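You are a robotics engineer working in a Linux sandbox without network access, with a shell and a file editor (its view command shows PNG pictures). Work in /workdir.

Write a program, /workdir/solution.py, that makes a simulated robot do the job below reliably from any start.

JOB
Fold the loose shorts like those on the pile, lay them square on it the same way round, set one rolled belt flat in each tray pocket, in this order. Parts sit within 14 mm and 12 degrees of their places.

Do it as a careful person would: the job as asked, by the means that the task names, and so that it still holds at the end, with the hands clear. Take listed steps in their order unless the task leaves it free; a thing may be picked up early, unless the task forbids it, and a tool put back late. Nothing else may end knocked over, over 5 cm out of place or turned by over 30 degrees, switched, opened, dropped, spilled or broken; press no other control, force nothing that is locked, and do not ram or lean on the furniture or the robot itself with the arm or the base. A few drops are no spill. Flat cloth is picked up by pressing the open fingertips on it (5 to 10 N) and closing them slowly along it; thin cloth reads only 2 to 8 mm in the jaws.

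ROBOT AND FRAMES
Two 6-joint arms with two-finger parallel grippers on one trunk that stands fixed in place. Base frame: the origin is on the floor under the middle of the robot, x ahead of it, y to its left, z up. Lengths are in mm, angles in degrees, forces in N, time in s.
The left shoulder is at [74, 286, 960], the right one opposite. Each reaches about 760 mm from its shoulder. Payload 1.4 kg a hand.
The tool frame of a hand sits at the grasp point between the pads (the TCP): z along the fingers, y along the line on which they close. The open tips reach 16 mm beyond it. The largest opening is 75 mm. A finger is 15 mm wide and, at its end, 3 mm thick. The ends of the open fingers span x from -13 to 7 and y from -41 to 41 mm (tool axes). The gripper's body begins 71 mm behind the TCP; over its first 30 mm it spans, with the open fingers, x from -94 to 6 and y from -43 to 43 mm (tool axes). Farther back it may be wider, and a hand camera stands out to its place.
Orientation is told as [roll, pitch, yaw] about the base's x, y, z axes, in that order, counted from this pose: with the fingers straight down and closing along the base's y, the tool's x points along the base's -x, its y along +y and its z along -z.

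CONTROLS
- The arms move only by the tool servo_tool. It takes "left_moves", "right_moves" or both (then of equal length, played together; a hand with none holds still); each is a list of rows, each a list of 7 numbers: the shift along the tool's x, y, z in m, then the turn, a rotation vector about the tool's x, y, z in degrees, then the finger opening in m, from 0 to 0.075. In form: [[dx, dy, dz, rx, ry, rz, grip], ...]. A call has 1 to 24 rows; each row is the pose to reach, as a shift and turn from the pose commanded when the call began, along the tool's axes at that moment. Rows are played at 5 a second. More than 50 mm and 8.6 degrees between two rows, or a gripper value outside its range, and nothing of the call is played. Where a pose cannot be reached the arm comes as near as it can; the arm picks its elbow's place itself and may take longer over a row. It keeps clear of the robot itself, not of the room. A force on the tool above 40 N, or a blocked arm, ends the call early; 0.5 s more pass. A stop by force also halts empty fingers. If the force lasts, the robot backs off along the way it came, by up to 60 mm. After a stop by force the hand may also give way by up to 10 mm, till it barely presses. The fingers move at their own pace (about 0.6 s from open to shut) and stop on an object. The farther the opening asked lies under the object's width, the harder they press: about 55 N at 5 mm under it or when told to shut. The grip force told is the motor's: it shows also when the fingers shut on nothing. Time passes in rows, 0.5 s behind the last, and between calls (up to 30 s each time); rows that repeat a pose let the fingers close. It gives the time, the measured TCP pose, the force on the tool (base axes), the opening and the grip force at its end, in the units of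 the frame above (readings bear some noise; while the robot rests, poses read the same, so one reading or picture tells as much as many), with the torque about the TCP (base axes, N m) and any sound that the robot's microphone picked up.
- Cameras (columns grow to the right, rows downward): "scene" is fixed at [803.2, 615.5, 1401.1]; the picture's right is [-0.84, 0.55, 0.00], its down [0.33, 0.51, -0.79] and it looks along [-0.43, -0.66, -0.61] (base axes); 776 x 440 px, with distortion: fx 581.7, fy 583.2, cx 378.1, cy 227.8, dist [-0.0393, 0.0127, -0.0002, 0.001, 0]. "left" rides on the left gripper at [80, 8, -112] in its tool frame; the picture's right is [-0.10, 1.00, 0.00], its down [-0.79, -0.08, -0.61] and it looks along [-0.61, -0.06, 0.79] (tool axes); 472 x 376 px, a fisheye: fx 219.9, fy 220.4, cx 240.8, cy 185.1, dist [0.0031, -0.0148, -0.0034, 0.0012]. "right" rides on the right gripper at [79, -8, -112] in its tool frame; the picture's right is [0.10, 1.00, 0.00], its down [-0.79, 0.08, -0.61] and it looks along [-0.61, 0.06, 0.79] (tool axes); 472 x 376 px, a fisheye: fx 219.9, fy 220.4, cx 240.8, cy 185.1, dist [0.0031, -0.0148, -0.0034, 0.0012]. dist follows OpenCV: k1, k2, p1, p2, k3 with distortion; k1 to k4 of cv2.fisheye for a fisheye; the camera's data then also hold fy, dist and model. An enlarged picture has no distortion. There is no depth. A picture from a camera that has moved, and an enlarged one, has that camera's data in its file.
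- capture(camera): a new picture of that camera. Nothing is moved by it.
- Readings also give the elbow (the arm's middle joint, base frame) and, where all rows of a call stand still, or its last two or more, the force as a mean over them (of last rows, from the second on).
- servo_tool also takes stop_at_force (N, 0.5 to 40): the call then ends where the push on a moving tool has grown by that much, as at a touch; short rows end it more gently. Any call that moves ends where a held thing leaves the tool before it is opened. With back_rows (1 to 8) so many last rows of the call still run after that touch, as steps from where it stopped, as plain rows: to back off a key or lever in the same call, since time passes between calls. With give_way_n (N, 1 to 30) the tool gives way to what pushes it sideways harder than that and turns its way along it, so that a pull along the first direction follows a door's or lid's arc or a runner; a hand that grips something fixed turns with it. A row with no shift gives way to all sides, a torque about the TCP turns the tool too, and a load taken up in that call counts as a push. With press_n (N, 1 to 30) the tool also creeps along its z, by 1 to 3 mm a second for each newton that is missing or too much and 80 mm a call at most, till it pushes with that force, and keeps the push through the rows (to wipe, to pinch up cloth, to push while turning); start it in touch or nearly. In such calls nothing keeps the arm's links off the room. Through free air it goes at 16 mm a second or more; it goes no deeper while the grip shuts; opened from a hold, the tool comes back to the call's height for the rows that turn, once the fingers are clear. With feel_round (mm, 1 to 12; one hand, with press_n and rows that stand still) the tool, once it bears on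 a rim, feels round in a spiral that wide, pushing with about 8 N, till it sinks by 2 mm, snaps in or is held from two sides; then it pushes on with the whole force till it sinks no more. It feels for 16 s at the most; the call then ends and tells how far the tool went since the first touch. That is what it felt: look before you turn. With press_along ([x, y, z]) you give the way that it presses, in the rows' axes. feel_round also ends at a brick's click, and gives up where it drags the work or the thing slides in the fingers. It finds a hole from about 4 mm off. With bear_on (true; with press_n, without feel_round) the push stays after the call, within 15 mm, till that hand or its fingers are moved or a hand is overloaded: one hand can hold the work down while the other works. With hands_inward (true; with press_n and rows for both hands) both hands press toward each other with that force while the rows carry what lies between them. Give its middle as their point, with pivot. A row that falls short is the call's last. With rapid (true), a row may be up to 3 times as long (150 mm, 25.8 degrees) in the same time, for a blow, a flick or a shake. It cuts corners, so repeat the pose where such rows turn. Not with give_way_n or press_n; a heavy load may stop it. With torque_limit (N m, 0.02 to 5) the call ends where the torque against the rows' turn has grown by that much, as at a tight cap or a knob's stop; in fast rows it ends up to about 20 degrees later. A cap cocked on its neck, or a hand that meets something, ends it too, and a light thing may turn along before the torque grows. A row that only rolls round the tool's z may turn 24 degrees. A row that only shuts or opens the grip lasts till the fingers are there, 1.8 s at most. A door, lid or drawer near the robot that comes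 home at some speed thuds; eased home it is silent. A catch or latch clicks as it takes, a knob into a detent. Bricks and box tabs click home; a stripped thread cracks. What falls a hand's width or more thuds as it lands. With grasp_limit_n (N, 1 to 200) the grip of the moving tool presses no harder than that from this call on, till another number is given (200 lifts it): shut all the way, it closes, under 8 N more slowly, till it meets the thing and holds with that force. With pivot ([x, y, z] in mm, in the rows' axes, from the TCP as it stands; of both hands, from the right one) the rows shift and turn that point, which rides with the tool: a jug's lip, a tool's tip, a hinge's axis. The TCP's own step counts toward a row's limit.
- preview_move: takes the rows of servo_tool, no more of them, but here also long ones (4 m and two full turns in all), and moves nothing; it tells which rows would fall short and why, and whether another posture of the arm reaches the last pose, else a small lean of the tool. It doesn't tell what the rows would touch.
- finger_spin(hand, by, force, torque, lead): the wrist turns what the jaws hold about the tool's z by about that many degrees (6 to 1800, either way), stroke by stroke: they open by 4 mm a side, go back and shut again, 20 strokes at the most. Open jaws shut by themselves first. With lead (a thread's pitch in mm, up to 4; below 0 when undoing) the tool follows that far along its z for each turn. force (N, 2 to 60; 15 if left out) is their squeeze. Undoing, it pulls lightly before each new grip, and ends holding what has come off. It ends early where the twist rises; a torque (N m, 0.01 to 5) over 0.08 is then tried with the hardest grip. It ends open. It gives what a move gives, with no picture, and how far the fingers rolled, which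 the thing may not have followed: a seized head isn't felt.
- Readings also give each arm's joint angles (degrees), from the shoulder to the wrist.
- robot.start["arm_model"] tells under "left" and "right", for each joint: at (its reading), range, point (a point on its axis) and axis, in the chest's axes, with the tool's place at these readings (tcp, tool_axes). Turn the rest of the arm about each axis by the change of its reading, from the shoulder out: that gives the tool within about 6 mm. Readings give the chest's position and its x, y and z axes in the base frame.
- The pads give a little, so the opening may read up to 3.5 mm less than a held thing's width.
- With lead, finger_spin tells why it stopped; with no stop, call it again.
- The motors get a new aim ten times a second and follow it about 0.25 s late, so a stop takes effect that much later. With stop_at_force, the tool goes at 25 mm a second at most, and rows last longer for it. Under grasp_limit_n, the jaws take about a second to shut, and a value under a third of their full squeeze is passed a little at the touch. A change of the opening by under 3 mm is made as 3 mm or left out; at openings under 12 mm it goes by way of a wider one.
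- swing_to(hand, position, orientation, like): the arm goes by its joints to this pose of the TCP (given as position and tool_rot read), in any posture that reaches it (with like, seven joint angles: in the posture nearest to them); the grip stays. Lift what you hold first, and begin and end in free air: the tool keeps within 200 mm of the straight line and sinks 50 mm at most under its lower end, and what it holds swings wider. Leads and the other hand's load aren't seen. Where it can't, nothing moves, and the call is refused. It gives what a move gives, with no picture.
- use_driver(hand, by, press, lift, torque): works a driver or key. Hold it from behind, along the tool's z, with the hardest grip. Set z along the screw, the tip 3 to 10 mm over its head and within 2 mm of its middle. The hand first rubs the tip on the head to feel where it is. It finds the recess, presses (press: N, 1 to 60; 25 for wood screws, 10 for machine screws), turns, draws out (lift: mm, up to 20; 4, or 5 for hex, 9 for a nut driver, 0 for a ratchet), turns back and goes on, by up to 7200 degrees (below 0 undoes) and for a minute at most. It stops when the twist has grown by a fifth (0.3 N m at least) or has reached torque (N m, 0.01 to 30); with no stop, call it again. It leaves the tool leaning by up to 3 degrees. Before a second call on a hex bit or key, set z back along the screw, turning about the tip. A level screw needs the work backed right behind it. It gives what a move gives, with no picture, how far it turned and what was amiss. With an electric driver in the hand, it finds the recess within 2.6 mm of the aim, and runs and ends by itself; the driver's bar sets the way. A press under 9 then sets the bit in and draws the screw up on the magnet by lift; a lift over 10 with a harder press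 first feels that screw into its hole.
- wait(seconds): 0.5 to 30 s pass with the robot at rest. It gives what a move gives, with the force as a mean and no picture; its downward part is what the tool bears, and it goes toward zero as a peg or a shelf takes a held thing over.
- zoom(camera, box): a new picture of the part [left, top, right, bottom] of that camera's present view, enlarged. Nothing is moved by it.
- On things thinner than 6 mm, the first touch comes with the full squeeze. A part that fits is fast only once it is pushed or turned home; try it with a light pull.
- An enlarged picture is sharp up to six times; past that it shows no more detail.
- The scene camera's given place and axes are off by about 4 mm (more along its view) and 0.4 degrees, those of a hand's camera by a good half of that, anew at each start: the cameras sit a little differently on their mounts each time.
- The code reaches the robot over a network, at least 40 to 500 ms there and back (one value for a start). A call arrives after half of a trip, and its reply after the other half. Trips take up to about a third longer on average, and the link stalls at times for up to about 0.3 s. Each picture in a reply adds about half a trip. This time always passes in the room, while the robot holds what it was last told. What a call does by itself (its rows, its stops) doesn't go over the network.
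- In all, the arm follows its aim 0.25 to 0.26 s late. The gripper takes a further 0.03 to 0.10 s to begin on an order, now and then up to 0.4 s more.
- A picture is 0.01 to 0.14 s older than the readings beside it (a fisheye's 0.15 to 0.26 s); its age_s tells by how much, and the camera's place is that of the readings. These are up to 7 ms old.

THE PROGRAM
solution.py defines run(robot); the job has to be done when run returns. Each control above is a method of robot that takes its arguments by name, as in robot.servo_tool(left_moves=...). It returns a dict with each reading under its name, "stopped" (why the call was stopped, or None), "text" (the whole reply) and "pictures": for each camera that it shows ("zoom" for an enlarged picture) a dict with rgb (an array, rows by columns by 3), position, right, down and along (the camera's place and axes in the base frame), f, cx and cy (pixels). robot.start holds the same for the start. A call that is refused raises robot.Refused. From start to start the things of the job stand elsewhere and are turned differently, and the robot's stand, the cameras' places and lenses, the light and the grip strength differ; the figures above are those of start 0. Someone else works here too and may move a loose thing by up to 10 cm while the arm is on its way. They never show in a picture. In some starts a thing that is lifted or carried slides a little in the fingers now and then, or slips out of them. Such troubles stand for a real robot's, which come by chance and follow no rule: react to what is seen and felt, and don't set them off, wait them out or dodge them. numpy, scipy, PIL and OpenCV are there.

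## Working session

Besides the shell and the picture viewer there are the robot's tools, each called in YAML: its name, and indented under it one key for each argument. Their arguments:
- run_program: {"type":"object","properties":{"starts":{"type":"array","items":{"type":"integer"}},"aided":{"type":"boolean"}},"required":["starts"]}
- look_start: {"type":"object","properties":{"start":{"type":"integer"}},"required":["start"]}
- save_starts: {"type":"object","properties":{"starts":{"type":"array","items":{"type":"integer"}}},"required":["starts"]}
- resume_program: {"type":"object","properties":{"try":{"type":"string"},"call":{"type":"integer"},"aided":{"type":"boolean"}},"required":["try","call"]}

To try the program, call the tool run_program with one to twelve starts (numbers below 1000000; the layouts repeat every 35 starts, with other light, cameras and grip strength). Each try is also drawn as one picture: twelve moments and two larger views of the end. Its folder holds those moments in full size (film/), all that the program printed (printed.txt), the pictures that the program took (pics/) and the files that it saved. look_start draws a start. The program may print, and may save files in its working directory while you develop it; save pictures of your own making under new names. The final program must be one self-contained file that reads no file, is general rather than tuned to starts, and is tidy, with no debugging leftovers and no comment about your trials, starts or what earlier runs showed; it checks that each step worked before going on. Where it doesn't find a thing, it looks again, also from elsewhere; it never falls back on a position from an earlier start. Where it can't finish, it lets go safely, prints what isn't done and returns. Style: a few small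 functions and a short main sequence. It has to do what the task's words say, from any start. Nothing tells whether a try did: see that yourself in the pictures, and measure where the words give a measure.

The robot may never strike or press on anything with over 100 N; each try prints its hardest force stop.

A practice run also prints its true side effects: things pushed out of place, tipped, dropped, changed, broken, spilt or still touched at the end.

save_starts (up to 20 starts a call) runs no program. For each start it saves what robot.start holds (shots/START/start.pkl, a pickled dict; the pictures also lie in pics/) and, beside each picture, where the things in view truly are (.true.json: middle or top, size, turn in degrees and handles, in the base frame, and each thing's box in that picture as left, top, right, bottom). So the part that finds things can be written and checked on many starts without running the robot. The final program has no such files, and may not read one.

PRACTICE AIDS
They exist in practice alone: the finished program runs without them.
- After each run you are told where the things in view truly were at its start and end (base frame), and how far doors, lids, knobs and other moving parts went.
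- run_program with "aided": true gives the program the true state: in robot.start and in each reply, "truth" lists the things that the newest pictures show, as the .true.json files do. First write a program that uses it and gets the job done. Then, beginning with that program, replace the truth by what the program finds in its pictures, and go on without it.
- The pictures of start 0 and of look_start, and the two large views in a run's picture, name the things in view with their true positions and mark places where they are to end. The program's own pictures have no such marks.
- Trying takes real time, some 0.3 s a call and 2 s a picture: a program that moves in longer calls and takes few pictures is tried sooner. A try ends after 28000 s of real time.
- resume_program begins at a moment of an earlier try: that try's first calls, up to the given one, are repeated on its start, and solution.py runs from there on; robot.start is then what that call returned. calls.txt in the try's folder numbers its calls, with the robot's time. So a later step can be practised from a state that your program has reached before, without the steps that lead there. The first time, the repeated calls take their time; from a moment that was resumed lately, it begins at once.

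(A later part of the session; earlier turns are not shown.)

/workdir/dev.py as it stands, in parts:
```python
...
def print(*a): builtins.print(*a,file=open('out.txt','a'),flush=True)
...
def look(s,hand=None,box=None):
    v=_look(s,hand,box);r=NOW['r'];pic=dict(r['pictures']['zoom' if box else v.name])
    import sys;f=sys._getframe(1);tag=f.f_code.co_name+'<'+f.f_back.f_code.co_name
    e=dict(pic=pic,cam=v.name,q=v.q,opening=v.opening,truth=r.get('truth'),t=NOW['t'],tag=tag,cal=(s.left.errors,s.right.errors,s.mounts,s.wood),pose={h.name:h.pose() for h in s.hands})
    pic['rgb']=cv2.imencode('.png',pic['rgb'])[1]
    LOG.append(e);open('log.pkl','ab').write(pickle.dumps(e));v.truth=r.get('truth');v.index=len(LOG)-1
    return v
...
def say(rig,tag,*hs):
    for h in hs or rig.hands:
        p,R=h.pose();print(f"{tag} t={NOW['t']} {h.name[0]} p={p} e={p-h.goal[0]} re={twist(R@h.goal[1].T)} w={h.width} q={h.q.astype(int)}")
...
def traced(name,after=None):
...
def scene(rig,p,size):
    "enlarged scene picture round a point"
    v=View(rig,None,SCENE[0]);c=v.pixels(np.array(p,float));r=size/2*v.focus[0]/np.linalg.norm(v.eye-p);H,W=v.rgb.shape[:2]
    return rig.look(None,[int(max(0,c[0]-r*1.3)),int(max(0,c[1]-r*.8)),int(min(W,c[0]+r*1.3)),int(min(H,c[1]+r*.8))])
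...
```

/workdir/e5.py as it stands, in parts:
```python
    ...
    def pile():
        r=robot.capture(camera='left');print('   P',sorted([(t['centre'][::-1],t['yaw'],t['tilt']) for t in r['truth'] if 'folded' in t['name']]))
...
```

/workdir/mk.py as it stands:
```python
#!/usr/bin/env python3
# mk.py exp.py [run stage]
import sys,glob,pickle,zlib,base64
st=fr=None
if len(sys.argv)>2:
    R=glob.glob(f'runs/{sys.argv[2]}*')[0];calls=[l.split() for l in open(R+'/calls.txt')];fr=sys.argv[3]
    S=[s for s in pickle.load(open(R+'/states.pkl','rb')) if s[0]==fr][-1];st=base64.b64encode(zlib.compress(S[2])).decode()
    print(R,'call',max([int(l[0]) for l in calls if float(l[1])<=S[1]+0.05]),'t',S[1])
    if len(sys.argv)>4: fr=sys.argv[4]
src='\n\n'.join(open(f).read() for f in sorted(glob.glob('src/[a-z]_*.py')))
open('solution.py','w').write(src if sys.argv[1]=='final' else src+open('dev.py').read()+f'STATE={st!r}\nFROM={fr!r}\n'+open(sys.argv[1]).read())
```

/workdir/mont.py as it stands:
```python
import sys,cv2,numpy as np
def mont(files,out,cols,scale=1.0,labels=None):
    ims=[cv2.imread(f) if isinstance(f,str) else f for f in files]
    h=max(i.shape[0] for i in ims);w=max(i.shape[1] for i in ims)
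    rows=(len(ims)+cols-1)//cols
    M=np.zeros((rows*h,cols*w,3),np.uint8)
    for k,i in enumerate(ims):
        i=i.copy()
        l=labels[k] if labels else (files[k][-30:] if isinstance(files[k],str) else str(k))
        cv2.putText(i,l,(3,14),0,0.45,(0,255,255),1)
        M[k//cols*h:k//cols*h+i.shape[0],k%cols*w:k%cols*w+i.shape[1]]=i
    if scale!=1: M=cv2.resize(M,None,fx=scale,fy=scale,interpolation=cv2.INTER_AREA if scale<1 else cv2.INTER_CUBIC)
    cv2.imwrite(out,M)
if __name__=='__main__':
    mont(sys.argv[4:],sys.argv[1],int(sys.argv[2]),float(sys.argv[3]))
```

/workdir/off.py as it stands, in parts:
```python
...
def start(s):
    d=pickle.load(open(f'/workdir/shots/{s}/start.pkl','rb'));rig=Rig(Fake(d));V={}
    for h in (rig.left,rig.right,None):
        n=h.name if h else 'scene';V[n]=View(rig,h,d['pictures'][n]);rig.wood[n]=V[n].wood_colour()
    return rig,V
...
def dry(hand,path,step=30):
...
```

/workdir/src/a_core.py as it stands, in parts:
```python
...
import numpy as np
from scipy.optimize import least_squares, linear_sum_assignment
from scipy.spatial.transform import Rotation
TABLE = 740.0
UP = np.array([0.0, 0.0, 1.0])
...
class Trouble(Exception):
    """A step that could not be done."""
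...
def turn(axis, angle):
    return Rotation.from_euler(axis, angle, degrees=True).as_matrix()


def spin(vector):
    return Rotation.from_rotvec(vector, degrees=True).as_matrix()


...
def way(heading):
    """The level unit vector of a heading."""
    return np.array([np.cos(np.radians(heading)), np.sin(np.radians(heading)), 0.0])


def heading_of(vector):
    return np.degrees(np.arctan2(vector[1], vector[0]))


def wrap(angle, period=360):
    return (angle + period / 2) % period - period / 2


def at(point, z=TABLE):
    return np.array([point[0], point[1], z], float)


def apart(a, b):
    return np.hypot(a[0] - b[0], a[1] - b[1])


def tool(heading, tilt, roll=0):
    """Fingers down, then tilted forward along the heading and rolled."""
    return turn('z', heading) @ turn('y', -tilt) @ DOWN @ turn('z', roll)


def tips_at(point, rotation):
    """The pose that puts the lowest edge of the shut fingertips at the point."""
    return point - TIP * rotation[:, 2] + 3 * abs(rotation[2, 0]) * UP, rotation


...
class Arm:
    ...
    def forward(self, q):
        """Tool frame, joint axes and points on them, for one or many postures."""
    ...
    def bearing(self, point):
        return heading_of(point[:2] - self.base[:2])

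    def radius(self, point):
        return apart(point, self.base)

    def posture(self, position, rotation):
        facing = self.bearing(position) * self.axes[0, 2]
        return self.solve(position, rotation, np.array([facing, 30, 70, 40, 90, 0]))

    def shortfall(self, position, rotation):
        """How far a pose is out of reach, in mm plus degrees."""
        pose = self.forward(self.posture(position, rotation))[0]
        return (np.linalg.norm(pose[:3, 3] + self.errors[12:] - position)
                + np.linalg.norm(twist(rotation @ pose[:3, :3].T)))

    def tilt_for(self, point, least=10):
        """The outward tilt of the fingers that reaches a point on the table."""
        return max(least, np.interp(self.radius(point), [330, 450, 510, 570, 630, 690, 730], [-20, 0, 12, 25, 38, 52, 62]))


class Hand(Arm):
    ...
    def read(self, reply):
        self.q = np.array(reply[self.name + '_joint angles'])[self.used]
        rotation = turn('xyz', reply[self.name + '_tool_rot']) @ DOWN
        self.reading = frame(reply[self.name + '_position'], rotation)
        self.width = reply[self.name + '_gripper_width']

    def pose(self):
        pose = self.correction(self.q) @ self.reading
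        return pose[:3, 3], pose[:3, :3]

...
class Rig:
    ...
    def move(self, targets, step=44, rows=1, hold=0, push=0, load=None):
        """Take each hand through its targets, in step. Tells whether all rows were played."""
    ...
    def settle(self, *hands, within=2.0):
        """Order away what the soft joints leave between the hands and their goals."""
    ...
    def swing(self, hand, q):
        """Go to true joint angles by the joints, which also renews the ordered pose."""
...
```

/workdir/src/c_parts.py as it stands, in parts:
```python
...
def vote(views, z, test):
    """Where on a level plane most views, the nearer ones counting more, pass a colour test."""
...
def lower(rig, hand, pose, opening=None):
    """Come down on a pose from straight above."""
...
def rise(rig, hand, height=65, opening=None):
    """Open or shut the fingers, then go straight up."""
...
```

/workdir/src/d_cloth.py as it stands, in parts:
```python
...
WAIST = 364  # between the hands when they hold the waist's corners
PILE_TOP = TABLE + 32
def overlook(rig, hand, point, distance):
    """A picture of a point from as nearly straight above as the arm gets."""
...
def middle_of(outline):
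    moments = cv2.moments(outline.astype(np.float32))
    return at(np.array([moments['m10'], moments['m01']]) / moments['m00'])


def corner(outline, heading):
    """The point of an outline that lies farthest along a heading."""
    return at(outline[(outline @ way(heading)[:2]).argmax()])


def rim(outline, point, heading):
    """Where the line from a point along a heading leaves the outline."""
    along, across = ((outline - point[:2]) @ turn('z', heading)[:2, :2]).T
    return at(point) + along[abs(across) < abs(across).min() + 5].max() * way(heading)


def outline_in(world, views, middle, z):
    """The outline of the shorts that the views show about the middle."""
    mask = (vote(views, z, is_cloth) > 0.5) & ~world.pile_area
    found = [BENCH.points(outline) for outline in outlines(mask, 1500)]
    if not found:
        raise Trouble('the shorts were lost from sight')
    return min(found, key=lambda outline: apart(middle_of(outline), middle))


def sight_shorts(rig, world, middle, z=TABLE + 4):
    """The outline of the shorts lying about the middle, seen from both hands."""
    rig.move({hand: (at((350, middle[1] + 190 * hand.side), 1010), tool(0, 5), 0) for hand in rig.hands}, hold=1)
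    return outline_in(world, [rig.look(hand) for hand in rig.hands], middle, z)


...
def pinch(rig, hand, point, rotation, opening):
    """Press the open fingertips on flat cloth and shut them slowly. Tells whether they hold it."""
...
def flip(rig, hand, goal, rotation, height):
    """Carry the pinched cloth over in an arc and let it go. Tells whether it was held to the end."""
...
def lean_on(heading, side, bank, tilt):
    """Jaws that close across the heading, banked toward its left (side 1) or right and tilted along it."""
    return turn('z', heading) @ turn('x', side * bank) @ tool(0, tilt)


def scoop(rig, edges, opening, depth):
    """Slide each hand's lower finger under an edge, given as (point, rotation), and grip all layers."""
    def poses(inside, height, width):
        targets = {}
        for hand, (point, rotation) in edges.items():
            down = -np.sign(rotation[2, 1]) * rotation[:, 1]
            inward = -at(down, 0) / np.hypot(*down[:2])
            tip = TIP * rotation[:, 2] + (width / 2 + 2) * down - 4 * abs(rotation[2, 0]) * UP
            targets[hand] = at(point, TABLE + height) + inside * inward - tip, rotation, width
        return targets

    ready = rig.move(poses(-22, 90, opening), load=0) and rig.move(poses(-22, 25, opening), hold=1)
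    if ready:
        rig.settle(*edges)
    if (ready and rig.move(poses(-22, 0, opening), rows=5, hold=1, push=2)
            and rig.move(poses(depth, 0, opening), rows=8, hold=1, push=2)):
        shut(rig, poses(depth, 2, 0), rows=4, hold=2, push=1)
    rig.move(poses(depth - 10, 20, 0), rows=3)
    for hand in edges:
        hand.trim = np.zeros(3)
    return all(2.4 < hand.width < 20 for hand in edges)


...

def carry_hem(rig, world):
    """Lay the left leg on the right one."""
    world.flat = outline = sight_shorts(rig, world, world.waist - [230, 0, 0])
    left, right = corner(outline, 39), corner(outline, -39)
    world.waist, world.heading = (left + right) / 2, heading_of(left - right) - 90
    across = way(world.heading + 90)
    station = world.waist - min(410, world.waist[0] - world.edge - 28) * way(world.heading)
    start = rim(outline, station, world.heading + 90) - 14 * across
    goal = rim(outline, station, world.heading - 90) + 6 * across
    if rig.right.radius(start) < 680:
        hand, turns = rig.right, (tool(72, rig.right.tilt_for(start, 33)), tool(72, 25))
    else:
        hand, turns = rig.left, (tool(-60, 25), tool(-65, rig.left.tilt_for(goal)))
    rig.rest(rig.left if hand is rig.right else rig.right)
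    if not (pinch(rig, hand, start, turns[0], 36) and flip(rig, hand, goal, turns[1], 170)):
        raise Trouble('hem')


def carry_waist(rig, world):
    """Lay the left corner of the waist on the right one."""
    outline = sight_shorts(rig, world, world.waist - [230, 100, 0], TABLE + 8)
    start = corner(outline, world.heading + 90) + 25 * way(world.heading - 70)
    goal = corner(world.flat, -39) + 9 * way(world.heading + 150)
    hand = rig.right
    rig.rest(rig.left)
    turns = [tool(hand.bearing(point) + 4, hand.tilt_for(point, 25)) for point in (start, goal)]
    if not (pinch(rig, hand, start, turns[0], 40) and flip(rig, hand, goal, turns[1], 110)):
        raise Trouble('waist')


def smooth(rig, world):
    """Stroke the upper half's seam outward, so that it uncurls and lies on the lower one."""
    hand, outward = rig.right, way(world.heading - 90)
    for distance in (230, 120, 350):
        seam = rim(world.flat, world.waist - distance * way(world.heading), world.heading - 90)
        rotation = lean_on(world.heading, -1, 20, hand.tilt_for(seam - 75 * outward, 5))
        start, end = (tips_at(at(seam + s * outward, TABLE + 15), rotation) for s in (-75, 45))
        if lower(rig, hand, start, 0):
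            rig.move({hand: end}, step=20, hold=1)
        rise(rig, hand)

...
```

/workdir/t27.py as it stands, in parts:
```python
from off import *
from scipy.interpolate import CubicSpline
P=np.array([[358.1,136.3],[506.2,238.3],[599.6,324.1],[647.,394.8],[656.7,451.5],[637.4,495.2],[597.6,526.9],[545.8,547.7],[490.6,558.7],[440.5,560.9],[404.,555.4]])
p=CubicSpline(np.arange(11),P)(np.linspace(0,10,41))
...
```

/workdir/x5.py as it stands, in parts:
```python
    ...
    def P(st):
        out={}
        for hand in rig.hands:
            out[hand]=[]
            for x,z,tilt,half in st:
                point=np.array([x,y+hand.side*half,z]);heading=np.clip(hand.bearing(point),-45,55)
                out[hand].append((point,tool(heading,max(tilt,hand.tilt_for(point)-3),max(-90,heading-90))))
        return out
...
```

View /workdir/v/a.png

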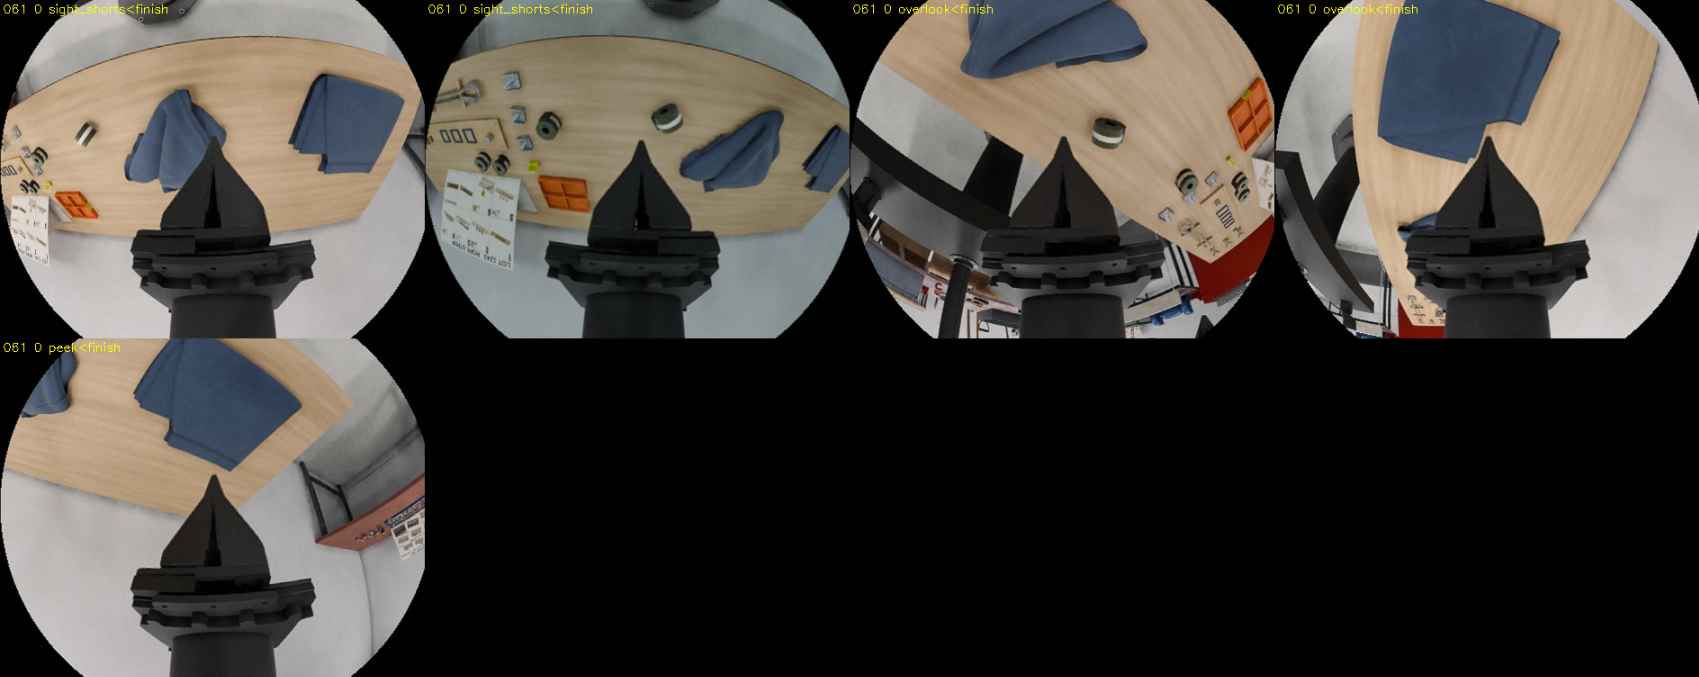

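```bash
cd /workdir; python3 - <<'E'
from off import *
rig,V=start(30);h=rig.left
print(h.base,h.points,h.limits)
for q3 in (25,15,8):
  h.limits[2,0]=q3
  for z in (795,815,850):
    out=[]
    for tilt in (50,60,70,80,90):
        r=600
        while h.shortfall(at(h.base+r*way(55),z),tool(55,tilt,-90))<1.0: r+=2
        q=h.posture(at(h.base+(r-2)*way(55),z),tool(55,tilt,-90));P=h.forward(q)[2]
        out.append(f'{tilt}:{r-2} w{P[4,2]:.0f}')
    print(q3,z,out)
E
```

```text
[ 59.9 300.  919. ] [[  59.9  300.   919. ]
 [  79.5  296.1  959.9]
 [ 109.3  290.2 1222.1]
 [ 356.7  241.  1220.4]
 [ 394.3  233.5 1145.8]
 [ 355.   241.6 1111.2]] [[-145.  170.]
 [ -85.  115.]
 [  27.  169.]
 [ -84.   84.]
 [  10.  170.]
 [-115.  115.]]
25 795 ['50:718 w931', '60:740 w911', '70:752 w888', '80:754 w863', '90:746 w836']
25 815 ['50:718 w951', '60:740 w932', '70:754 w909', '80:758 w883', '90:752 w855']
25 850 ['50:716 w986', '60:742 w966', '70:758 w943', '80:764 w918', '90:760 w890']
15 795 ['50:720 w931', '60:742 w911', '70:754 w889', '80:756 w863', '90:748 w835']
15 815 ['50:720 w951', '60:744 w931', '70:756 w909', '80:760 w883', '90:754 w855']
15 850 ['50:718 w986', '60:744 w966', '70:760 w944', '80:766 w918', '90:764 w891']
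8 795 ['50:720 w931', '60:742 w911', '70:754 w889', '80:756 w863', '90:748 w835']
8 815 ['50:720 w951', '60:744 w931', '70:756 w909', '80:760 w883', '90:754 w855']
8 850 ['50:718 w986', '60:744 w966', '70:760 w944', '80:766 w918', '90:764 w891']
```

```bash
cd /workdir; cp -r src src_063; python3 - <<'E'
s=open('src/d_cloth.py').read()
a=s.index('def carry_hem');s=s[:a]+'''def carry_hem(rig, world):
    """Lay the left leg on the right one."""
    hand, waist = rig.left, world.waist
    outline = sight_shorts(rig, world, waist - [230, 0, 0])
    station = at((max(waist[0] - 395, world.edge + 28, corner(outline, 135)[0] + 20), waist[1]))
    left, right = (apart(rim(outline, station, side), station) for side in (90, -90))
    start = station + (left - 14) * way(90)
    goal = station + (max(right, 277) - 6 - max(0, 277 - left) / 2) * way(-90)
    rig.rest(rig.right)
    if not (pinch(rig, hand, start, tool(-60, 25), 36) and flip(rig, hand, goal, tool(-65, hand.tilt_for(goal, 25)), 170)):
        raise Trouble('the left leg could not be laid over')


def carry_waist(rig, world):
    """Lay the left corner of the waist on the right one."""
    tip = corner(sight_shorts(rig, world, world.waist - [230, 100, 0], TABLE + 8), 90)
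    goal = world.waist + [2, 2 - WAIST / 2, 0]
    hand, other = rig.hands[::-1] if max(map(rig.right.radius, (tip, goal))) < 680 else rig.hands
    rig.rest(other)
    view = overlook(rig, hand, tip - [0, 30, 0], 280)
    start = corner(outline_in(world, [view], tip, TABLE + 8), 90) + 25 * way(-70)
    turns = [tool(hand.bearing(point) + 4, hand.tilt_for(point, 25)) for point in (start, goal)]
    if not (pinch(rig, hand, start, turns[0], 40) and flip(rig, hand, goal, turns[1], 110)):
        raise Trouble('the waist could not be laid over')


def smooth(rig, world):
    """Stroke the upper half's seam outward, so that it uncurls and lies on the lower one."""
    hand, outward = rig.right, way(-90)
    rig.rest(rig.left)
    for distance, across in ((220, 260), (110, 228), (340, 287)):
        seam = world.waist - [distance, across, 0]
        rotation = lean_on(0, -1, 20, hand.tilt_for(seam - 75 * outward, 5))
        start, end = (tips_at(at(seam + s * outward, TABLE + 15), rotation) for s in (-75, 45))
        if lower(rig, hand, start, 0):
            rig.move({hand: end}, step=20, hold=1)
        rise(rig, hand)


def fold_across(rig, world):
    """Both hands lift the strip by its middle and lay it down again, the waist on top."""
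    outline = sight_shorts(rig, world, world.waist - [230, 130, 0], TABLE + 6)
    top, crotch = (rim(outline, world.waist - [s, 0, 0], 90) for s in (40, 220))
    heading = np.clip(heading_of(top - crotch), -4, 4)
    station = world.waist - [0, 100, 0] - 227 * way(heading)
    edges = {hand: (rim(outline, station, heading + 90 * hand.side), lean_on(heading, -hand.side, 45, 0))
             for hand in rig.hands}
    if not scoop(rig, edges, 52, 13):
        raise Trouble('the folded length could not be taken up')
    heading, end = -8, at((372, min(world.waist[1] + 70, 90)), 0)

    def poses(hand, stations):
        return [(end + s * way(heading) + half * way(heading + 90 * hand.side) + z * UP,
                 lean_on(heading + hand.side * yaw, -hand.side, bank, tilt))
                for s, half, z, bank, yaw, tilt in stations]

    up = [(100, 122, 900, 65, 15, 0), (230, 122, 1020, 75, 30, 0), (290, 122, 1020, 80, 35, 0)]
    down = [(280, 122, 990, 80, 35, 0), (230, 122, 950, 75, 25, 0), (75, 122, 800, 60, 5, 15),
            (35, 122, 775, 55, 0, 20), (0, 122, 770, 55, 0, 20)]
    away = [(-5, 175, 795, 55, 0, 20), (-5, 195, 850, 55, 0, 20), (-5, 195, 930, 30, 0, 10)]
    rig.move({hand: (hand.goal[0] + 110 * UP, None) for hand in rig.hands}, step=30, load=1)
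    rig.move({hand: poses(hand, up) for hand in rig.hands}, step=30, hold=3, load=1.8)
    rig.move({hand: poses(hand, down) for hand in rig.hands}, step=25, hold=1, load=0)
    rig.move({hand: (None, None, 20) for hand in rig.hands}, hold=1)
    rig.move({hand: poses(hand, away) for hand in rig.hands})
    world.packet = at(end + 105 * way(heading) - 20 * way(heading + 90))
'''
s=s.replace('''def outline_in(world, views, middle, z):
    """The outline of the shorts that the views show about the middle."""
    mask = (vote(views, z, is_cloth) > 0.5) & ~world.pile_area
''','''def outline_in(world, views, middle, z):
    """The outline of the cloth that the views show about the middle."""
    mask = (vote(views, z, is_cloth) > 0.5) & (~world.pile_area | (apart(middle, world.pile) < 100))
''')
s=s.replace('''def scoop(rig, edges, opening, depth):''','''def scoop(rig, edges, opening, depth, push=2):''')
s=s.replace('''rig.move(poses(-22, 0, opening), rows=5, hold=1, push=2)''','''rig.move(poses(-22, 0, opening), rows=5, hold=1, push=push)''').replace('''rows=8, hold=1, push=2)):''','''rows=8, hold=1, push=push)):''')
open('src/d_cloth.py','w').write(s)
s=open('src/a_core.py').read()
s=s.replace('from scipy.optimize','from scipy.interpolate import CubicSpline\nfrom scipy.optimize')
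s=s.replace('[330, 450, 510, 570, 630, 690, 730], [-20, 0, 12, 25, 38, 52, 62]','[330, 450, 510, 570, 630, 690, 730, 750], [-20, 0, 12, 25, 38, 52, 62, 74]')
open('src/a_core.py','w').write(s)
open('src/e_pile.py','w').write('''# ---------------------------------------------------------------- onto the pile

TRAIL = 220  # from the held corner to the point of a towed packet that never slides sideways


def lie_of(outline):
    """Middle, heading and size of folded shorts that have their folds toward the robot and on the left."""
    middle, heading = middle_of(outline), 0
    for side in (90, 180, 90, 180):
        slants = []
        for side in (heading + 90, heading + 180):
            first, last = (rim(outline, middle + s * way(side + 90), side) for s in (-85, 85))
            slants.append(wrap(heading_of(last - first) - side - 90))
        heading += np.mean(slants)
    axes = turn('z', heading)[:2, :2]
    low, high = (outline @ axes).min(0), (outline @ axes).max(0)
    return at(axes @ (low + high) / 2), heading, high - low


def folded_outline(rig, world, middle, z):
    """The outline of folded shorts, seen from above by the left hand."""
    sideways = way(rig.left.bearing(middle) + 90)
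    views = [overlook(rig, rig.left, at(middle + s * sideways, z), 350) for s in (-80, 80)]
    return outline_in(world, views, middle, z)


def trail(path, heading):
    """The headings that a towed packet takes along the path of its held corner."""
    headings = [heading]
    for step in np.diff(path, axis=0):
        share = np.degrees(np.hypot(*step) / TRAIL)
        middle = headings[-1] + share / 2 * np.sin(np.radians(heading_of(step) - headings[-1]))
        headings.append(headings[-1] + share * np.sin(np.radians(heading_of(step) - middle)))
    return np.array(headings)


def plan_tow(hand, start, heading, goal, final):
    """A path for the held corner, with the headings, that brings the packet to the goal at the final heading."""
    shares = np.linspace(0, 1, 25)

    def path(knots):
        return CubicSpline(shares[::6], [start[:2], *knots.reshape(4, 2)])(shares)

    def misses(knots):
        points = path(knots)
        headings, steps = trail(points, heading), np.diff(points, axis=0).T
        steering, lengths = wrap(heading_of(steps) - headings[:-1]), np.hypot(*steps)
        middle_miss = points[-1] - goal[:2] - 180 * (way(headings[-1]) - way(final))[:2]
        return np.r_[middle_miss, 3 * (headings[-1] - final), (0.01 + 0.03 * shares[1:] ** 2) * steering,
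                     0.5 * np.maximum(abs(steering) - 60, 0), 0.03 * lengths, 0.2 * np.diff(lengths),
                     2 * np.maximum(np.hypot(*(points - hand.base[:2]).T) - 756, 0)]

    lead = apart(start, goal) / 3 * way(final)[:2]
    guess = [start[:2] + (goal - start)[:2] * s - 4 * s * (1 - s) * lead for s in (0.25, 0.5, 0.75, 1)]
    points = path(least_squares(misses, np.ravel(guess), max_nfev=60).x)
    return points, trail(points, heading)


def leaned(hand, point, rotation):
    """The pose with the fingertips at the point, leaned outward as far as the reach needs."""
    outward = way(hand.bearing(point))
    lean = np.degrees(np.arctan2(rotation[:, 2] @ outward, -rotation[2, 2]))
    rotation = spin(np.cross(outward, UP) * max(0, hand.tilt_for(point, -90) - lean)) @ rotation
    return point - 10 * rotation[:, 2], rotation


def packet_turn(rig, world, expected):
    return expected


def stack(rig, world):
    """The left hand tows the folded shorts onto the pile by their near left corner."""
    hand = rig.left
    rig.rest(rig.right)
    place, facing, _ = lie_of(folded_outline(rig, world, world.pile, PILE_TOP - 8))
    outline = folded_outline(rig, world, world.packet, TABLE + 14)
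    middle, heading, size = lie_of(outline)
    for inset in range(35, 90, 5):
        edge = rim(outline, middle + (size[1] / 2 - inset) * way(heading + 90), heading + 180)
        goal = place + turn('z', facing - heading) @ (edge + 12 * way(heading) - middle)
        if hand.radius(goal) < 740:
            break
    rotation = lean_on(heading + 78, -1, 30, 5)
    rig.swing(hand, hand.posture(at(edge, 930), rotation))
    if not scoop(rig, {hand: (edge, rotation)}, 75, 6, push=0):
        raise Trouble('the folded shorts could not be taken up')
    pull = heading + heading_of((-119, 150 - inset))
    point, turned = edge + 12 * way(heading), 0
    packet_turn(rig, world, 0)
    for rest in (430, 280, 160, 60, 0):
        points, headings = plan_tow(hand, point, pull + turned, goal, pull + facing - heading)
        left = np.r_[np.cumsum(np.hypot(*np.diff(points, axis=0).T)[::-1])[::-1], 0]
        leg = [i for i in range(1, len(points)) if left[i] >= rest]
        if leg:
            leg = leg[::-int(np.ceil(24 / left[-2]))][::-1]
            path = [leaned(hand, at(points[i], np.interp(left[i], [0, 80], [PILE_TOP + 22, PILE_TOP + 36])),
                           turn('z', headings[i] - pull) @ rotation) for i in leg]
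            rig.move({hand: path}, step=45, hold=1, load=0.7)
            rig.settle(hand, within=4 if rest else 2)
            point, turned = points[leg[-1]], packet_turn(rig, world, headings[leg[-1]] - pull)
    rig.move({hand: (hand.goal[0] - 8 * UP, None)}, load=0)
    rig.move({hand: (None, None, 45)}, rows=2, hold=1)
    clear = hand.goal[0] - 50 * hand.goal[1][:, 2] - 20 * way(facing)
    rig.move({hand: [(clear, None), (clear + 80 * UP, None)]})
    hand.trim = np.zeros(3)
    rig.rest(rig.right)
    return lie_of(folded_outline(rig, world, world.pile, PILE_TOP))
''')
E
cat > t28.py <<'E'
from off import *
import time
rig,V=start(30);h=rig.left
P={5:(532,429,-3,-60),0:(502,572,-5,-10),12:(556,660,2,-10),2:(391,665,5,50),9:(446,727,-23,110),18:(412,791,23,160),31:(490,774,-10,200),30:(507,856,-2,200),14:(414,927,8,200),13:(626,642,0,-10),6:(487,877,-20,200),4:(494,837,22,200)}
im=np.full((1000,1400,3),255,np.uint8)
for s,(x,y,U,yc) in P.items():
    u=-8;end=at((372,min(yc+70,90)));K=end-30*way(u)+122*way(u+90);mid=K+142*way(u)-158*way(u+90);place=at((x,y))
    for inset in range(35,90,5):
        edge=K-inset*way(u+90);goal=place+turn('z',U-u)@(edge+12*way(u)-mid)
        if h.radius(goal)<740: break
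    pull=u+heading_of((-119,150-inset));t=time.time()
    p,H=plan_tow(h,edge+12*way(u),pull,goal,pull+U-u);t=time.time()-t
    st=np.diff(p,axis=0).T;steer=wrap(heading_of(st)-H[:-1]);R=lean_on(u+78,-1,30,5)
    path=[leaned(h,at(p[i],808),turn('z',H[i]-pull)@R) for i in range(25)]
    d=dry(h,path)
    print(s,'in',inset,f't{t:.1f} len',int(np.hypot(*st).sum()),'miss',p[-1]-goal[:2],round(H[-1]-pull-U+u,1),'steer',steer[::3].astype(int),'rmax',int(max(map(h.radius,p))),'xmax',int(p[:,0].max()),d[:2],d[2][0],d[2][12],d[2][-1])
E
python3 t28.py
```

```text
5 in 35 t0.0 len 823 miss [0.04 0.34] -0.1 steer [-60 -61 -52 -30  20  55  60  60] rmax 638 xmax 691 (1, 18) [31, 11, 141, -1, 100, 100] [-12, 76, 27, 42, 54, -17] [-48, 36, 100, 23, 65, 31]
0 in 35 t0.1 len 812 miss [0.06 0.14] -0.1 steer [-58 -59 -46 -22  13  36  44  51] rmax 613 xmax 631 (1, 14) [22, 7, 147, -3, 96, 91] [-22, 74, 27, 54, 55, -15] [-61, 63, 49, 55, 61, 15]
12 in 35 t0.0 len 970 miss [0.05 0.15] -0.1 steer [-58 -58 -42 -17  19  39  46  54] rmax 715 xmax 711 (6, 17) [22, 7, 147, -3, 96, 91] [-23, 79, 27, 29, 54, -24] [-62, 74, 31, 46, 61, 23]
2 in 35 t0.1 len 838 miss [0.04 0.11] -0.1 steer [-60 -54 -36 -11  17  33  38  43] rmax 570 xmax 556 (0, 12) [15, 5, 149, -4, 92, 86] [-32, 71, 32, 62, 57, -13] [-78, 67, 41, 62, 60, 8]
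9 in 35 t0.1 len 791 miss [0.07 0.03] -0.0 steer [-60 -46 -30 -12   6  18  23  24] rmax 669 xmax 527 (2, 11) [15, 5, 149, -4, 92, 86] [-35, 70, 34, 66, 57, -13] [-70, 79, 27, 26, 54, -10]
18 in 35 t0.1 len 1076 miss [0.01 0.15] -0.1 steer [-60 -50 -28  -4  25  39  42  50] rmax 706 xmax 642 (5, 14) [15, 5, 149, -4, 92, 86] [-36, 78, 27, 31, 54, -23] [-81, 71, 36, 48, 62, 25]
31 in 35 t0.1 len 921 miss [0.07 0.07] -0.0 steer [-60 -53 -36 -13  11  26  32  36] rmax 707 xmax 616 (6, 15) [15, 5, 149, -4, 92, 86] [-31, 75, 28, 49, 55, -20] [-70, 82, 27, 13, 56, 5]
30 in 55 t0.1 len 1219 miss [-2.33 -1.56] -0.9 steer [-61 -62 -48 -16  42  46  31  27] rmax 756 xmax 777 (15, 19) [20, 5, 148, -4, 95, 90] [-19, 86, 27, 0, 57, -35] [-71, 87, 27, -5, 61, 14]
14 in 60 t0.1 len 1311 miss [-4.09 -3.86] -1.7 steer [-61 -62 -42  -8  43  43  28  25] rmax 757 xmax 765 (16, 19) [21, 6, 148, -4, 95, 91] [-24, 87, 27, -3, 56, -33] [-81, 87, 27, -4, 60, 14]
13 in 35 t0.1 len 1050 miss [-0.63  0.74] -0.5 steer [-63 -62 -55 -26  28  43  41  51] rmax 756 xmax 782 (14, 16) [22, 7, 147, -3, 96, 91] [-13, 82, 27, 12, 55, -29] [-56, 78, 27, 38, 61, 28]
6 in 85 t0.1 len 1169 miss [-4.98 -6.48] 1.1 steer [-60 -60 -45 -20  22  44  38  28] rmax 756 xmax 732 (14, 21) [26, 7, 146, -3, 98, 95] [-24, 76, 38, 10, 59, -45] [-70, 91, 27, -19, 64, -4]
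4 in 35 t0.1 len 1280 miss [-2.52  0.15] -1.1 steer [-62 -62 -47 -10  50  43  28  39] rmax 756 xmax 786 (16, 23) [15, 5, 149, -4, 92, 86] [-19, 88, 27, -9, 56, -28] [-75, 79, 27, 31, 62, 31]
```

```bash
cd /workdir; cat > x6.py <<'E'
for n in 'rim corner lie_of'.split(): pass
for n in 'lie_of'.split(): traced(n)
for n in 'pinch flip scoop'.split(): traced(n,widths)
REF={}
def shorts_truth(*vs):
    for v in vs:
        for t in v.truth or []:
            if 'own_corners' in t: return t
def packet_turn(rig,world,expected):
    g=rig.left.pose()[0]+10*rig.left.pose()[1][:,2];vs=[scene(rig,g+[90,-130,-40],520),rig.look(rig.left)]
    if rig.left.bearing(g)>15:
        p=at((400,np.clip(world.pile[1]-640,-130,170)),1130)
        rig.move({rig.right:(p,tool(heading_of(world.pile-p)-8,48))},hold=1);vs.append(rig.look(rig.right))
    t=shorts_truth(*vs);m=np.mean(t['own_corners']+[t['neck']]*2,axis=0);a=heading_of(m-g)
    REF.setdefault('a',a);a=wrap(a-REF['a'])
    print('turn',round(expected,1),round(a,1),'grip',g,'w',rig.left.width,'d',round(apart(m,g)));say(rig,'',rig.left)
    return a
def see(name):
    def f(rig,world):
        t=shorts_truth(scene(rig,world.waist-[230,100,0],620))
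        if t: print(name,(np.array(t['own_corners']+[t['neck']])-world.waist).astype(int).tolist(),t['lies_open'],t['top_z'])
    f.__name__=name;f.__code__=f.__code__.replace(co_name=name);return f
def ending(rig,world):
    rig.rest(rig.left);v=scene(rig,world.pile,480)
    for t in v.truth:
        if 'shorts' in t['name']: print({k:t[k] for k in t if k!='box'})
def run(robot): steps(robot,survey,find_cloth,clear_table,hang_up,draw_out,catch_corner,lay_out,carry_hem,see('hem'),carry_waist,see('waist'),smooth,see('smoothed'),fold_across,see('folded'),stack,ending,fill_tray)
E
./mk.py x6.py; python3 -c "import solution"
```

```text
(no output)
```

run_program:
  starts: [5,9,14,30,2,18]
  aided: true

```text
start 5: the program ran to its end; ended at 548 s after 332 calls; force stops 0; side effects: work shorts is still touched; picture: runs/064_start5/film.png
truly, at the start (base frame, mm): blue work shorts middle [489.0, 44.0, 773.0], its own corners (two of the hem, then the upper outer ends) [[443.0, 60.0, 741.0], [441.0, -54.0, 741.0], [548.0, -76.0, 747.0], [583.0, 44.0, 742.0]], the middle of its top edge [511.0, -30.0, 741.0], 18% lying open; orange tray middle [680.0, -356.0, 751.0], turned -85.0 degrees; rolled belt middle [352.0, -369.0, 758.0], turned -151.0 degrees; rolled belt middle [323.0, -481.0, 758.0], turned -66.0 degrees; rolled belt middle [530.0, -169.0, 758.0], turned -95.0 degrees; rolled belt middle [359.0, -256.0, 758.0], turned -165.0 degrees; clip body middle [320.0, -560.0, 759.0], turned -86.0 degrees; clip body middle [405.0, -564.0, 759.0], turned -97.0 degrees; clip body middle [490.0, -568.0, 759.0], turned -81.0 degrees; lot tag middle [565.0, -560.0, 759.0], turned -82.0 degrees
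truly, at the end (base frame, mm): blue work shorts middle [475.0, -214.0, 750.0], its own corners (two of the hem, then the upper outer ends) [[299.0, -368.0, 769.0], [248.0, -357.0, 758.0], [695.0, -244.0, 750.0], [666.0, -224.0, 778.0]], the middle of its top edge [692.0, -78.0, 750.0], 44% lying open; orange tray middle [666.0, -448.0, 751.0], turned -91.0 degrees; rolled belt middle [437.0, -480.0, 758.0], turned -163.0 degrees; rolled belt middle [659.0, -574.0, 758.0], turned -81.0 degrees; rolled belt middle [575.0, -654.0, 758.0], turned -145.0 degrees; rolled belt middle [513.0, -454.0, 758.0], turned 168.0 degrees; clip body middle [490.0, -568.0, 759.0], turned -81.0 degrees; clip body middle [405.0, -564.0, 759.0], turned -97.0 degrees; lot tag middle [565.0, -560.0, 759.0], turned -82.0 degrees; clip body middle [320.0, -560.0, 759.0], turned -86.0 degrees
", line 1246, in fold_across
    raise Trouble('the folded length could not be taken up')
<run_path>.Trouble: the folded length could not be taken up

start 9: the program ran to its end; ended at 359 s after 272 calls; force stops 0; side effects: work shorts is still touched; picture: runs/064_start9/film.png
truly, at the start (base frame, mm): blue work shorts middle [383.0, 352.0, 773.0], its own corners (two of the hem, then the upper outer ends) [[336.0, 364.0, 741.0], [344.0, 249.0, 741.0], [452.0, 237.0, 747.0], [477.0, 360.0, 742.0]], the middle of its top edge [411.0, 280.0, 741.0], 18% lying open; orange tray middle [534.0, -118.0, 751.0], turned -9.0 degrees; rolled belt middle [322.0, 100.0, 758.0], turned -37.0 degrees; rolled belt middle [395.0, -97.0, 758.0], turned 51.0 degrees; rolled belt middle [319.0, -8.0, 758.0], turned -161.0 degrees; rolled belt middle [334.0, -220.0, 758.0], turned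 -100.0 degrees; looped wire rope middle [280.0, -615.0, 759.0], turned -90.0 degrees; clip body middle [270.0, -310.0, 759.0], turned -86.0 degrees; clip body middle [355.0, -314.0, 759.0], turned -97.0 degrees; rope rest middle [280.0, -600.0, 747.0], turned -90.0 degrees; clip body middle [440.0, -318.0, 759.0], turned -81.0 degrees; lot tag middle [515.0, -310.0, 759.0], turned -82.0 degrees
truly, at the end (base frame, mm): blue work shorts middle [475.0, 0.0, 749.0], its own corners (two of the hem, then the upper outer ends) [[299.0, -148.0, 758.0], [240.0, -160.0, 752.0], [703.0, -66.0, 748.0], [636.0, 105.0, 765.0]], the middle of its top edge [701.0, 107.0, 741.0], 50% lying open; orange tray middle [628.0, -291.0, 751.0], turned -1.0 degrees; rolled belt middle [520.0, -678.0, 758.0], turned -133.0 degrees; rolled belt middle [516.0, -517.0, 758.0], turned -7.0 degrees; rolled belt middle [518.0, -599.0, 758.0], turned 120.0 degrees; rolled belt middle [513.0, -433.0, 758.0], turned -133.0 degrees; clip body middle [355.0, -314.0, 759.0], turned -97.0 degrees; looped wire rope middle [280.0, -615.0, 759.0], turned -90.0 degrees; clip body middle [440.0, -318.0, 759.0], turned -81.0 degrees; clip body middle [270.0, -310.0, 759.0], turned -86.0 degrees; rope rest middle [280.0, -600.0, 747.0], turned -90.0 degrees; lot tag middle [515.0, -310.0, 759.0], turned -82.0 degrees; leaflet middle [689.0, -600.0, 873.0], turned -90.0 degrees
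e "solution.py", line 1221, in carry_waist
    raise Trouble('the waist could not be laid over')
<run_path>.Trouble: the waist could not be laid over

start 14: the program ran to its end; ended at 332 s after 239 calls; force stops 0; side effects: work shorts is still touched; picture: runs/064_start14/film.png
truly, at the start (base frame, mm): blue work shorts middle [492.0, 488.0, 773.0], its own corners (two of the hem, then the upper outer ends) [[444.0, 482.0, 741.0], [493.0, 378.0, 741.0], [598.0, 406.0, 747.0], [576.0, 529.0, 742.0]], the middle of its top edge [544.0, 431.0, 741.0], 18% lying open; orange tray middle [658.0, 125.0, 751.0], turned -70.0 degrees; rolled belt middle [300.0, 254.0, 758.0], turned 9.0 degrees; rolled belt middle [263.0, -30.0, 758.0], turned 149.0 degrees; rolled belt middle [369.0, 88.0, 758.0], turned -110.0 degrees; rolled belt middle [509.0, -71.0, 758.0], turned -16.0 degrees; clip body middle [270.0, -160.0, 759.0], turned -86.0 degrees; clip body middle [355.0, -164.0, 759.0], turned -97.0 degrees; clip body middle [440.0, -168.0, 759.0], turned -81.0 degrees; lot tag middle [515.0, -160.0, 759.0], turned -82.0 degrees
truly, at the end (base frame, mm): blue work shorts middle [445.0, 211.0, 760.0], its own corners (two of the hem, then the upper outer ends) [[373.0, 158.0, 756.0], [344.0, 207.0, 741.0], [376.0, 97.0, 758.0], [718.0, 199.0, 764.0]], the middle of its top edge [545.0, 131.0, 742.0], 29% lying open; orange tray middle [730.0, -138.0, 751.0], turned -91.0 degrees; rolled belt middle [512.0, -291.0, 758.0], turned 97.0 degrees; rolled belt middle [595.0, -114.0, 758.0], turned -24.0 degrees; clip body middle [355.0, -164.0, 759.0], turned -97.0 degrees; clip body middle [440.0, -168.0, 759.0], turned -81.0 degrees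; clip body middle [270.0, -160.0, 759.0], turned -86.0 degrees; lot tag middle [515.0, -160.0, 759.0], turned -82.0 degrees
                           ~^^^^^^^^^^^
  File "solution.py", line 1173, in catch_corner
    raise Trouble('no corner')
<run_path>.Trouble: no corner

start 30: the program ran to its end; ended at 389 s after 283 calls; force stops 0; side effects: none; picture: runs/064_start30/film.png
truly, at the start (base frame, mm): blue work shorts middle [477.0, 528.0, 773.0], its own corners (two of the hem, then the upper outer ends) [[429.0, 537.0, 741.0], [444.0, 423.0, 741.0], [552.0, 416.0, 747.0], [570.0, 541.0, 742.0]], the middle of its top edge [509.0, 457.0, 741.0], 18% lying open; orange tray middle [703.0, 32.0, 751.0], turned -54.0 degrees; rolled belt middle [357.0, -5.0, 758.0], turned 134.0 degrees; rolled belt middle [500.0, -77.0, 758.0], turned 36.0 degrees; rolled belt middle [539.0, 293.0, 758.0], turned -92.0 degrees; rolled belt middle [503.0, 212.0, 758.0], turned 11.0 degrees; looped wire rope middle [380.0, -465.0, 759.0], turned -90.0 degrees; rope rest middle [380.0, -450.0, 747.0], turned -90.0 degrees; clip body middle [370.0, -160.0, 759.0], turned -86.0 degrees; clip body middle [455.0, -164.0, 759.0], turned -97.0 degrees; clip body middle [540.0, -168.0, 759.0], turned -81.0 degrees; clip saddle middle [375.0, -730.0, 744.0], turned -96.0 degrees; clip saddle middle [460.0, -730.0, 744.0], turned -85.0 degrees; lot tag middle [615.0, -160.0, 759.0], turned -82.0 degrees
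truly, at the end (base frame, mm): blue work shorts middle [511.0, 208.0, 744.0], its own corners (two of the hem, then the upper outer ends) [[281.0, 501.0, 752.0], [280.0, -68.0, 756.0], [737.0, 16.0, 748.0], [744.0, 384.0, 745.0]], the middle of its top edge [737.0, 194.0, 742.0], 94% lying open; orange tray middle [747.0, -151.0, 751.0], turned -89.0 degrees; rolled belt middle [618.0, -279.0, 758.0], turned 91.0 degrees; rolled belt middle [613.0, -361.0, 758.0], turned 3.0 degrees; rolled belt middle [614.0, -529.0, 758.0], turned 164.0 degrees; rolled belt middle [615.0, -445.0, 758.0], turned -53.0 degrees; looped wire rope middle [380.0, -465.0, 759.0], turned -90.0 degrees; rope rest middle [380.0, -450.0, 747.0], turned -90.0 degrees; folded work shorts middle [498.0, 846.0, 748.0], turned -95.0 degrees; folded work shorts middle [507.0, 856.0, 764.0], turned -92.0 degrees; clip body middle [370.0, -160.0, 759.0], turned -86.0 degrees; clip body middle [455.0, -164.0, 759.0], turned -97.0 degrees; clip saddle middle [375.0, -730.0, 744.0], turned -96.0 degrees
olution.py", line 1208, in carry_hem
    raise Trouble('the left leg could not be laid over')
<run_path>.Trouble: the left leg could not be laid over

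start 2: the program ran to its end; ended at 546 s after 345 calls; force stops 1, the hardest at 40 N; side effects: work shorts is still touched; picture: runs/064_start2/film.png
truly, at the start (base frame, mm): blue work shorts middle [331.0, 276.0, 773.0], its own corners (two of the hem, then the upper outer ends) [[285.0, 292.0, 741.0], [285.0, 177.0, 741.0], [392.0, 156.0, 747.0], [425.0, 278.0, 742.0]], the middle of its top edge [354.0, 202.0, 741.0], 18% lying open; orange tray middle [600.0, 76.0, 751.0], turned -22.0 degrees; rolled belt middle [284.0, -268.0, 758.0], turned -61.0 degrees; rolled belt middle [427.0, -108.0, 758.0], turned -57.0 degrees; rolled belt middle [430.0, 30.0, 758.0], turned 175.0 degrees; rolled belt middle [310.0, 85.0, 758.0], turned 119.0 degrees; clip body middle [220.0, -360.0, 759.0], turned -86.0 degrees; clip body middle [305.0, -364.0, 759.0], turned -97.0 degrees; clip body middle [390.0, -368.0, 759.0], turned -81.0 degrees; lot tag middle [465.0, -360.0, 759.0], turned -82.0 degrees
truly, at the end (base frame, mm): blue work shorts middle [474.0, -88.0, 749.0], its own corners (two of the hem, then the upper outer ends) [[265.0, -229.0, 755.0], [255.0, -252.0, 752.0], [711.0, -121.0, 746.0], [682.0, -113.0, 778.0]], the middle of its top edge [686.0, 53.0, 758.0], 45% lying open; orange tray middle [654.0, -337.0, 751.0], turned 0.0 degrees; rolled belt middle [475.0, -470.0, 758.0], turned -92.0 degrees; rolled belt middle [533.0, -325.0, 758.0], turned -88.0 degrees; rolled belt middle [465.0, -550.0, 758.0], turned 101.0 degrees; lot tag middle [465.0, -360.0, 759.0], turned -82.0 degrees; clip body middle [390.0, -368.0, 759.0], turned -81.0 degrees; clip body middle [305.0, -364.0, 759.0], turned -97.0 degrees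; clip body middle [220.0, -360.0, 759.0], turned -86.0 degrees
", line 1246, in fold_across
    raise Trouble('the folded length could not be taken up')
<run_path>.Trouble: the folded length could not be taken up

start 18: the program ran to its end; ended at 465 s after 309 calls; force stops 1, the hardest at 40 N; side effects: work shorts is still touched; picture: runs/064_start18/film.png
truly, at the start (base frame, mm): blue work shorts middle [365.0, 428.0, 773.0], its own corners (two of the hem, then the upper outer ends) [[317.0, 436.0, 741.0], [335.0, 323.0, 741.0], [444.0, 320.0, 747.0], [458.0, 445.0, 742.0]], the middle of its top edge [399.0, 359.0, 741.0], 18% lying open; orange tray middle [554.0, -72.0, 751.0], turned 17.0 degrees; rolled belt middle [393.0, -68.0, 758.0], turned -9.0 degrees; rolled belt middle [310.0, -4.0, 758.0], turned 97.0 degrees; rolled belt middle [228.0, -153.0, 758.0], turned 10.0 degrees; rolled belt middle [465.0, 175.0, 758.0], turned -117.0 degrees; looped wire rope middle [230.0, -565.0, 759.0], turned -90.0 degrees; rope rest middle [230.0, -550.0, 747.0], turned -90.0 degrees; clip body middle [305.0, -264.0, 759.0], turned -97.0 degrees; clip body middle [220.0, -260.0, 759.0], turned -86.0 degrees; clip body middle [390.0, -268.0, 759.0], turned -81.0 degrees; lot tag middle [465.0, -260.0, 759.0], turned -82.0 degrees; leaflet middle [639.0, -550.0, 873.0], turned -90.0 degrees
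truly, at the end (base frame, mm): blue work shorts middle [486.0, 13.0, 750.0], its own corners (two of the hem, then the upper outer ends) [[275.0, -112.0, 760.0], [247.0, -69.0, 749.0], [697.0, -44.0, 746.0], [680.0, 21.0, 763.0]], the middle of its top edge [713.0, 118.0, 758.0], 42% lying open; orange tray middle [658.0, -237.0, 751.0], turned 0.0 degrees; rolled belt middle [533.0, -227.0, 758.0], turned -37.0 degrees; rolled belt middle [460.0, -474.0, 758.0], turned 23.0 degrees; rolled belt middle [458.0, -389.0, 758.0], turned -90.0 degrees; rolled belt middle [460.0, -554.0, 758.0], turned 161.0 degrees; lot tag middle [465.0, -260.0, 759.0], turned -82.0 degrees; clip body middle [390.0, -268.0, 759.0], turned -81.0 degrees; clip body middle [305.0, -264.0, 759.0], turned -97.0 degrees; clip body middle [220.0, -260.0, 759.0], turned -86.0 degrees
", line 1246, in fold_across
    raise Trouble('the folded length could not be taken up')
<run_path>.Trouble: the folded length could not be taken up
```

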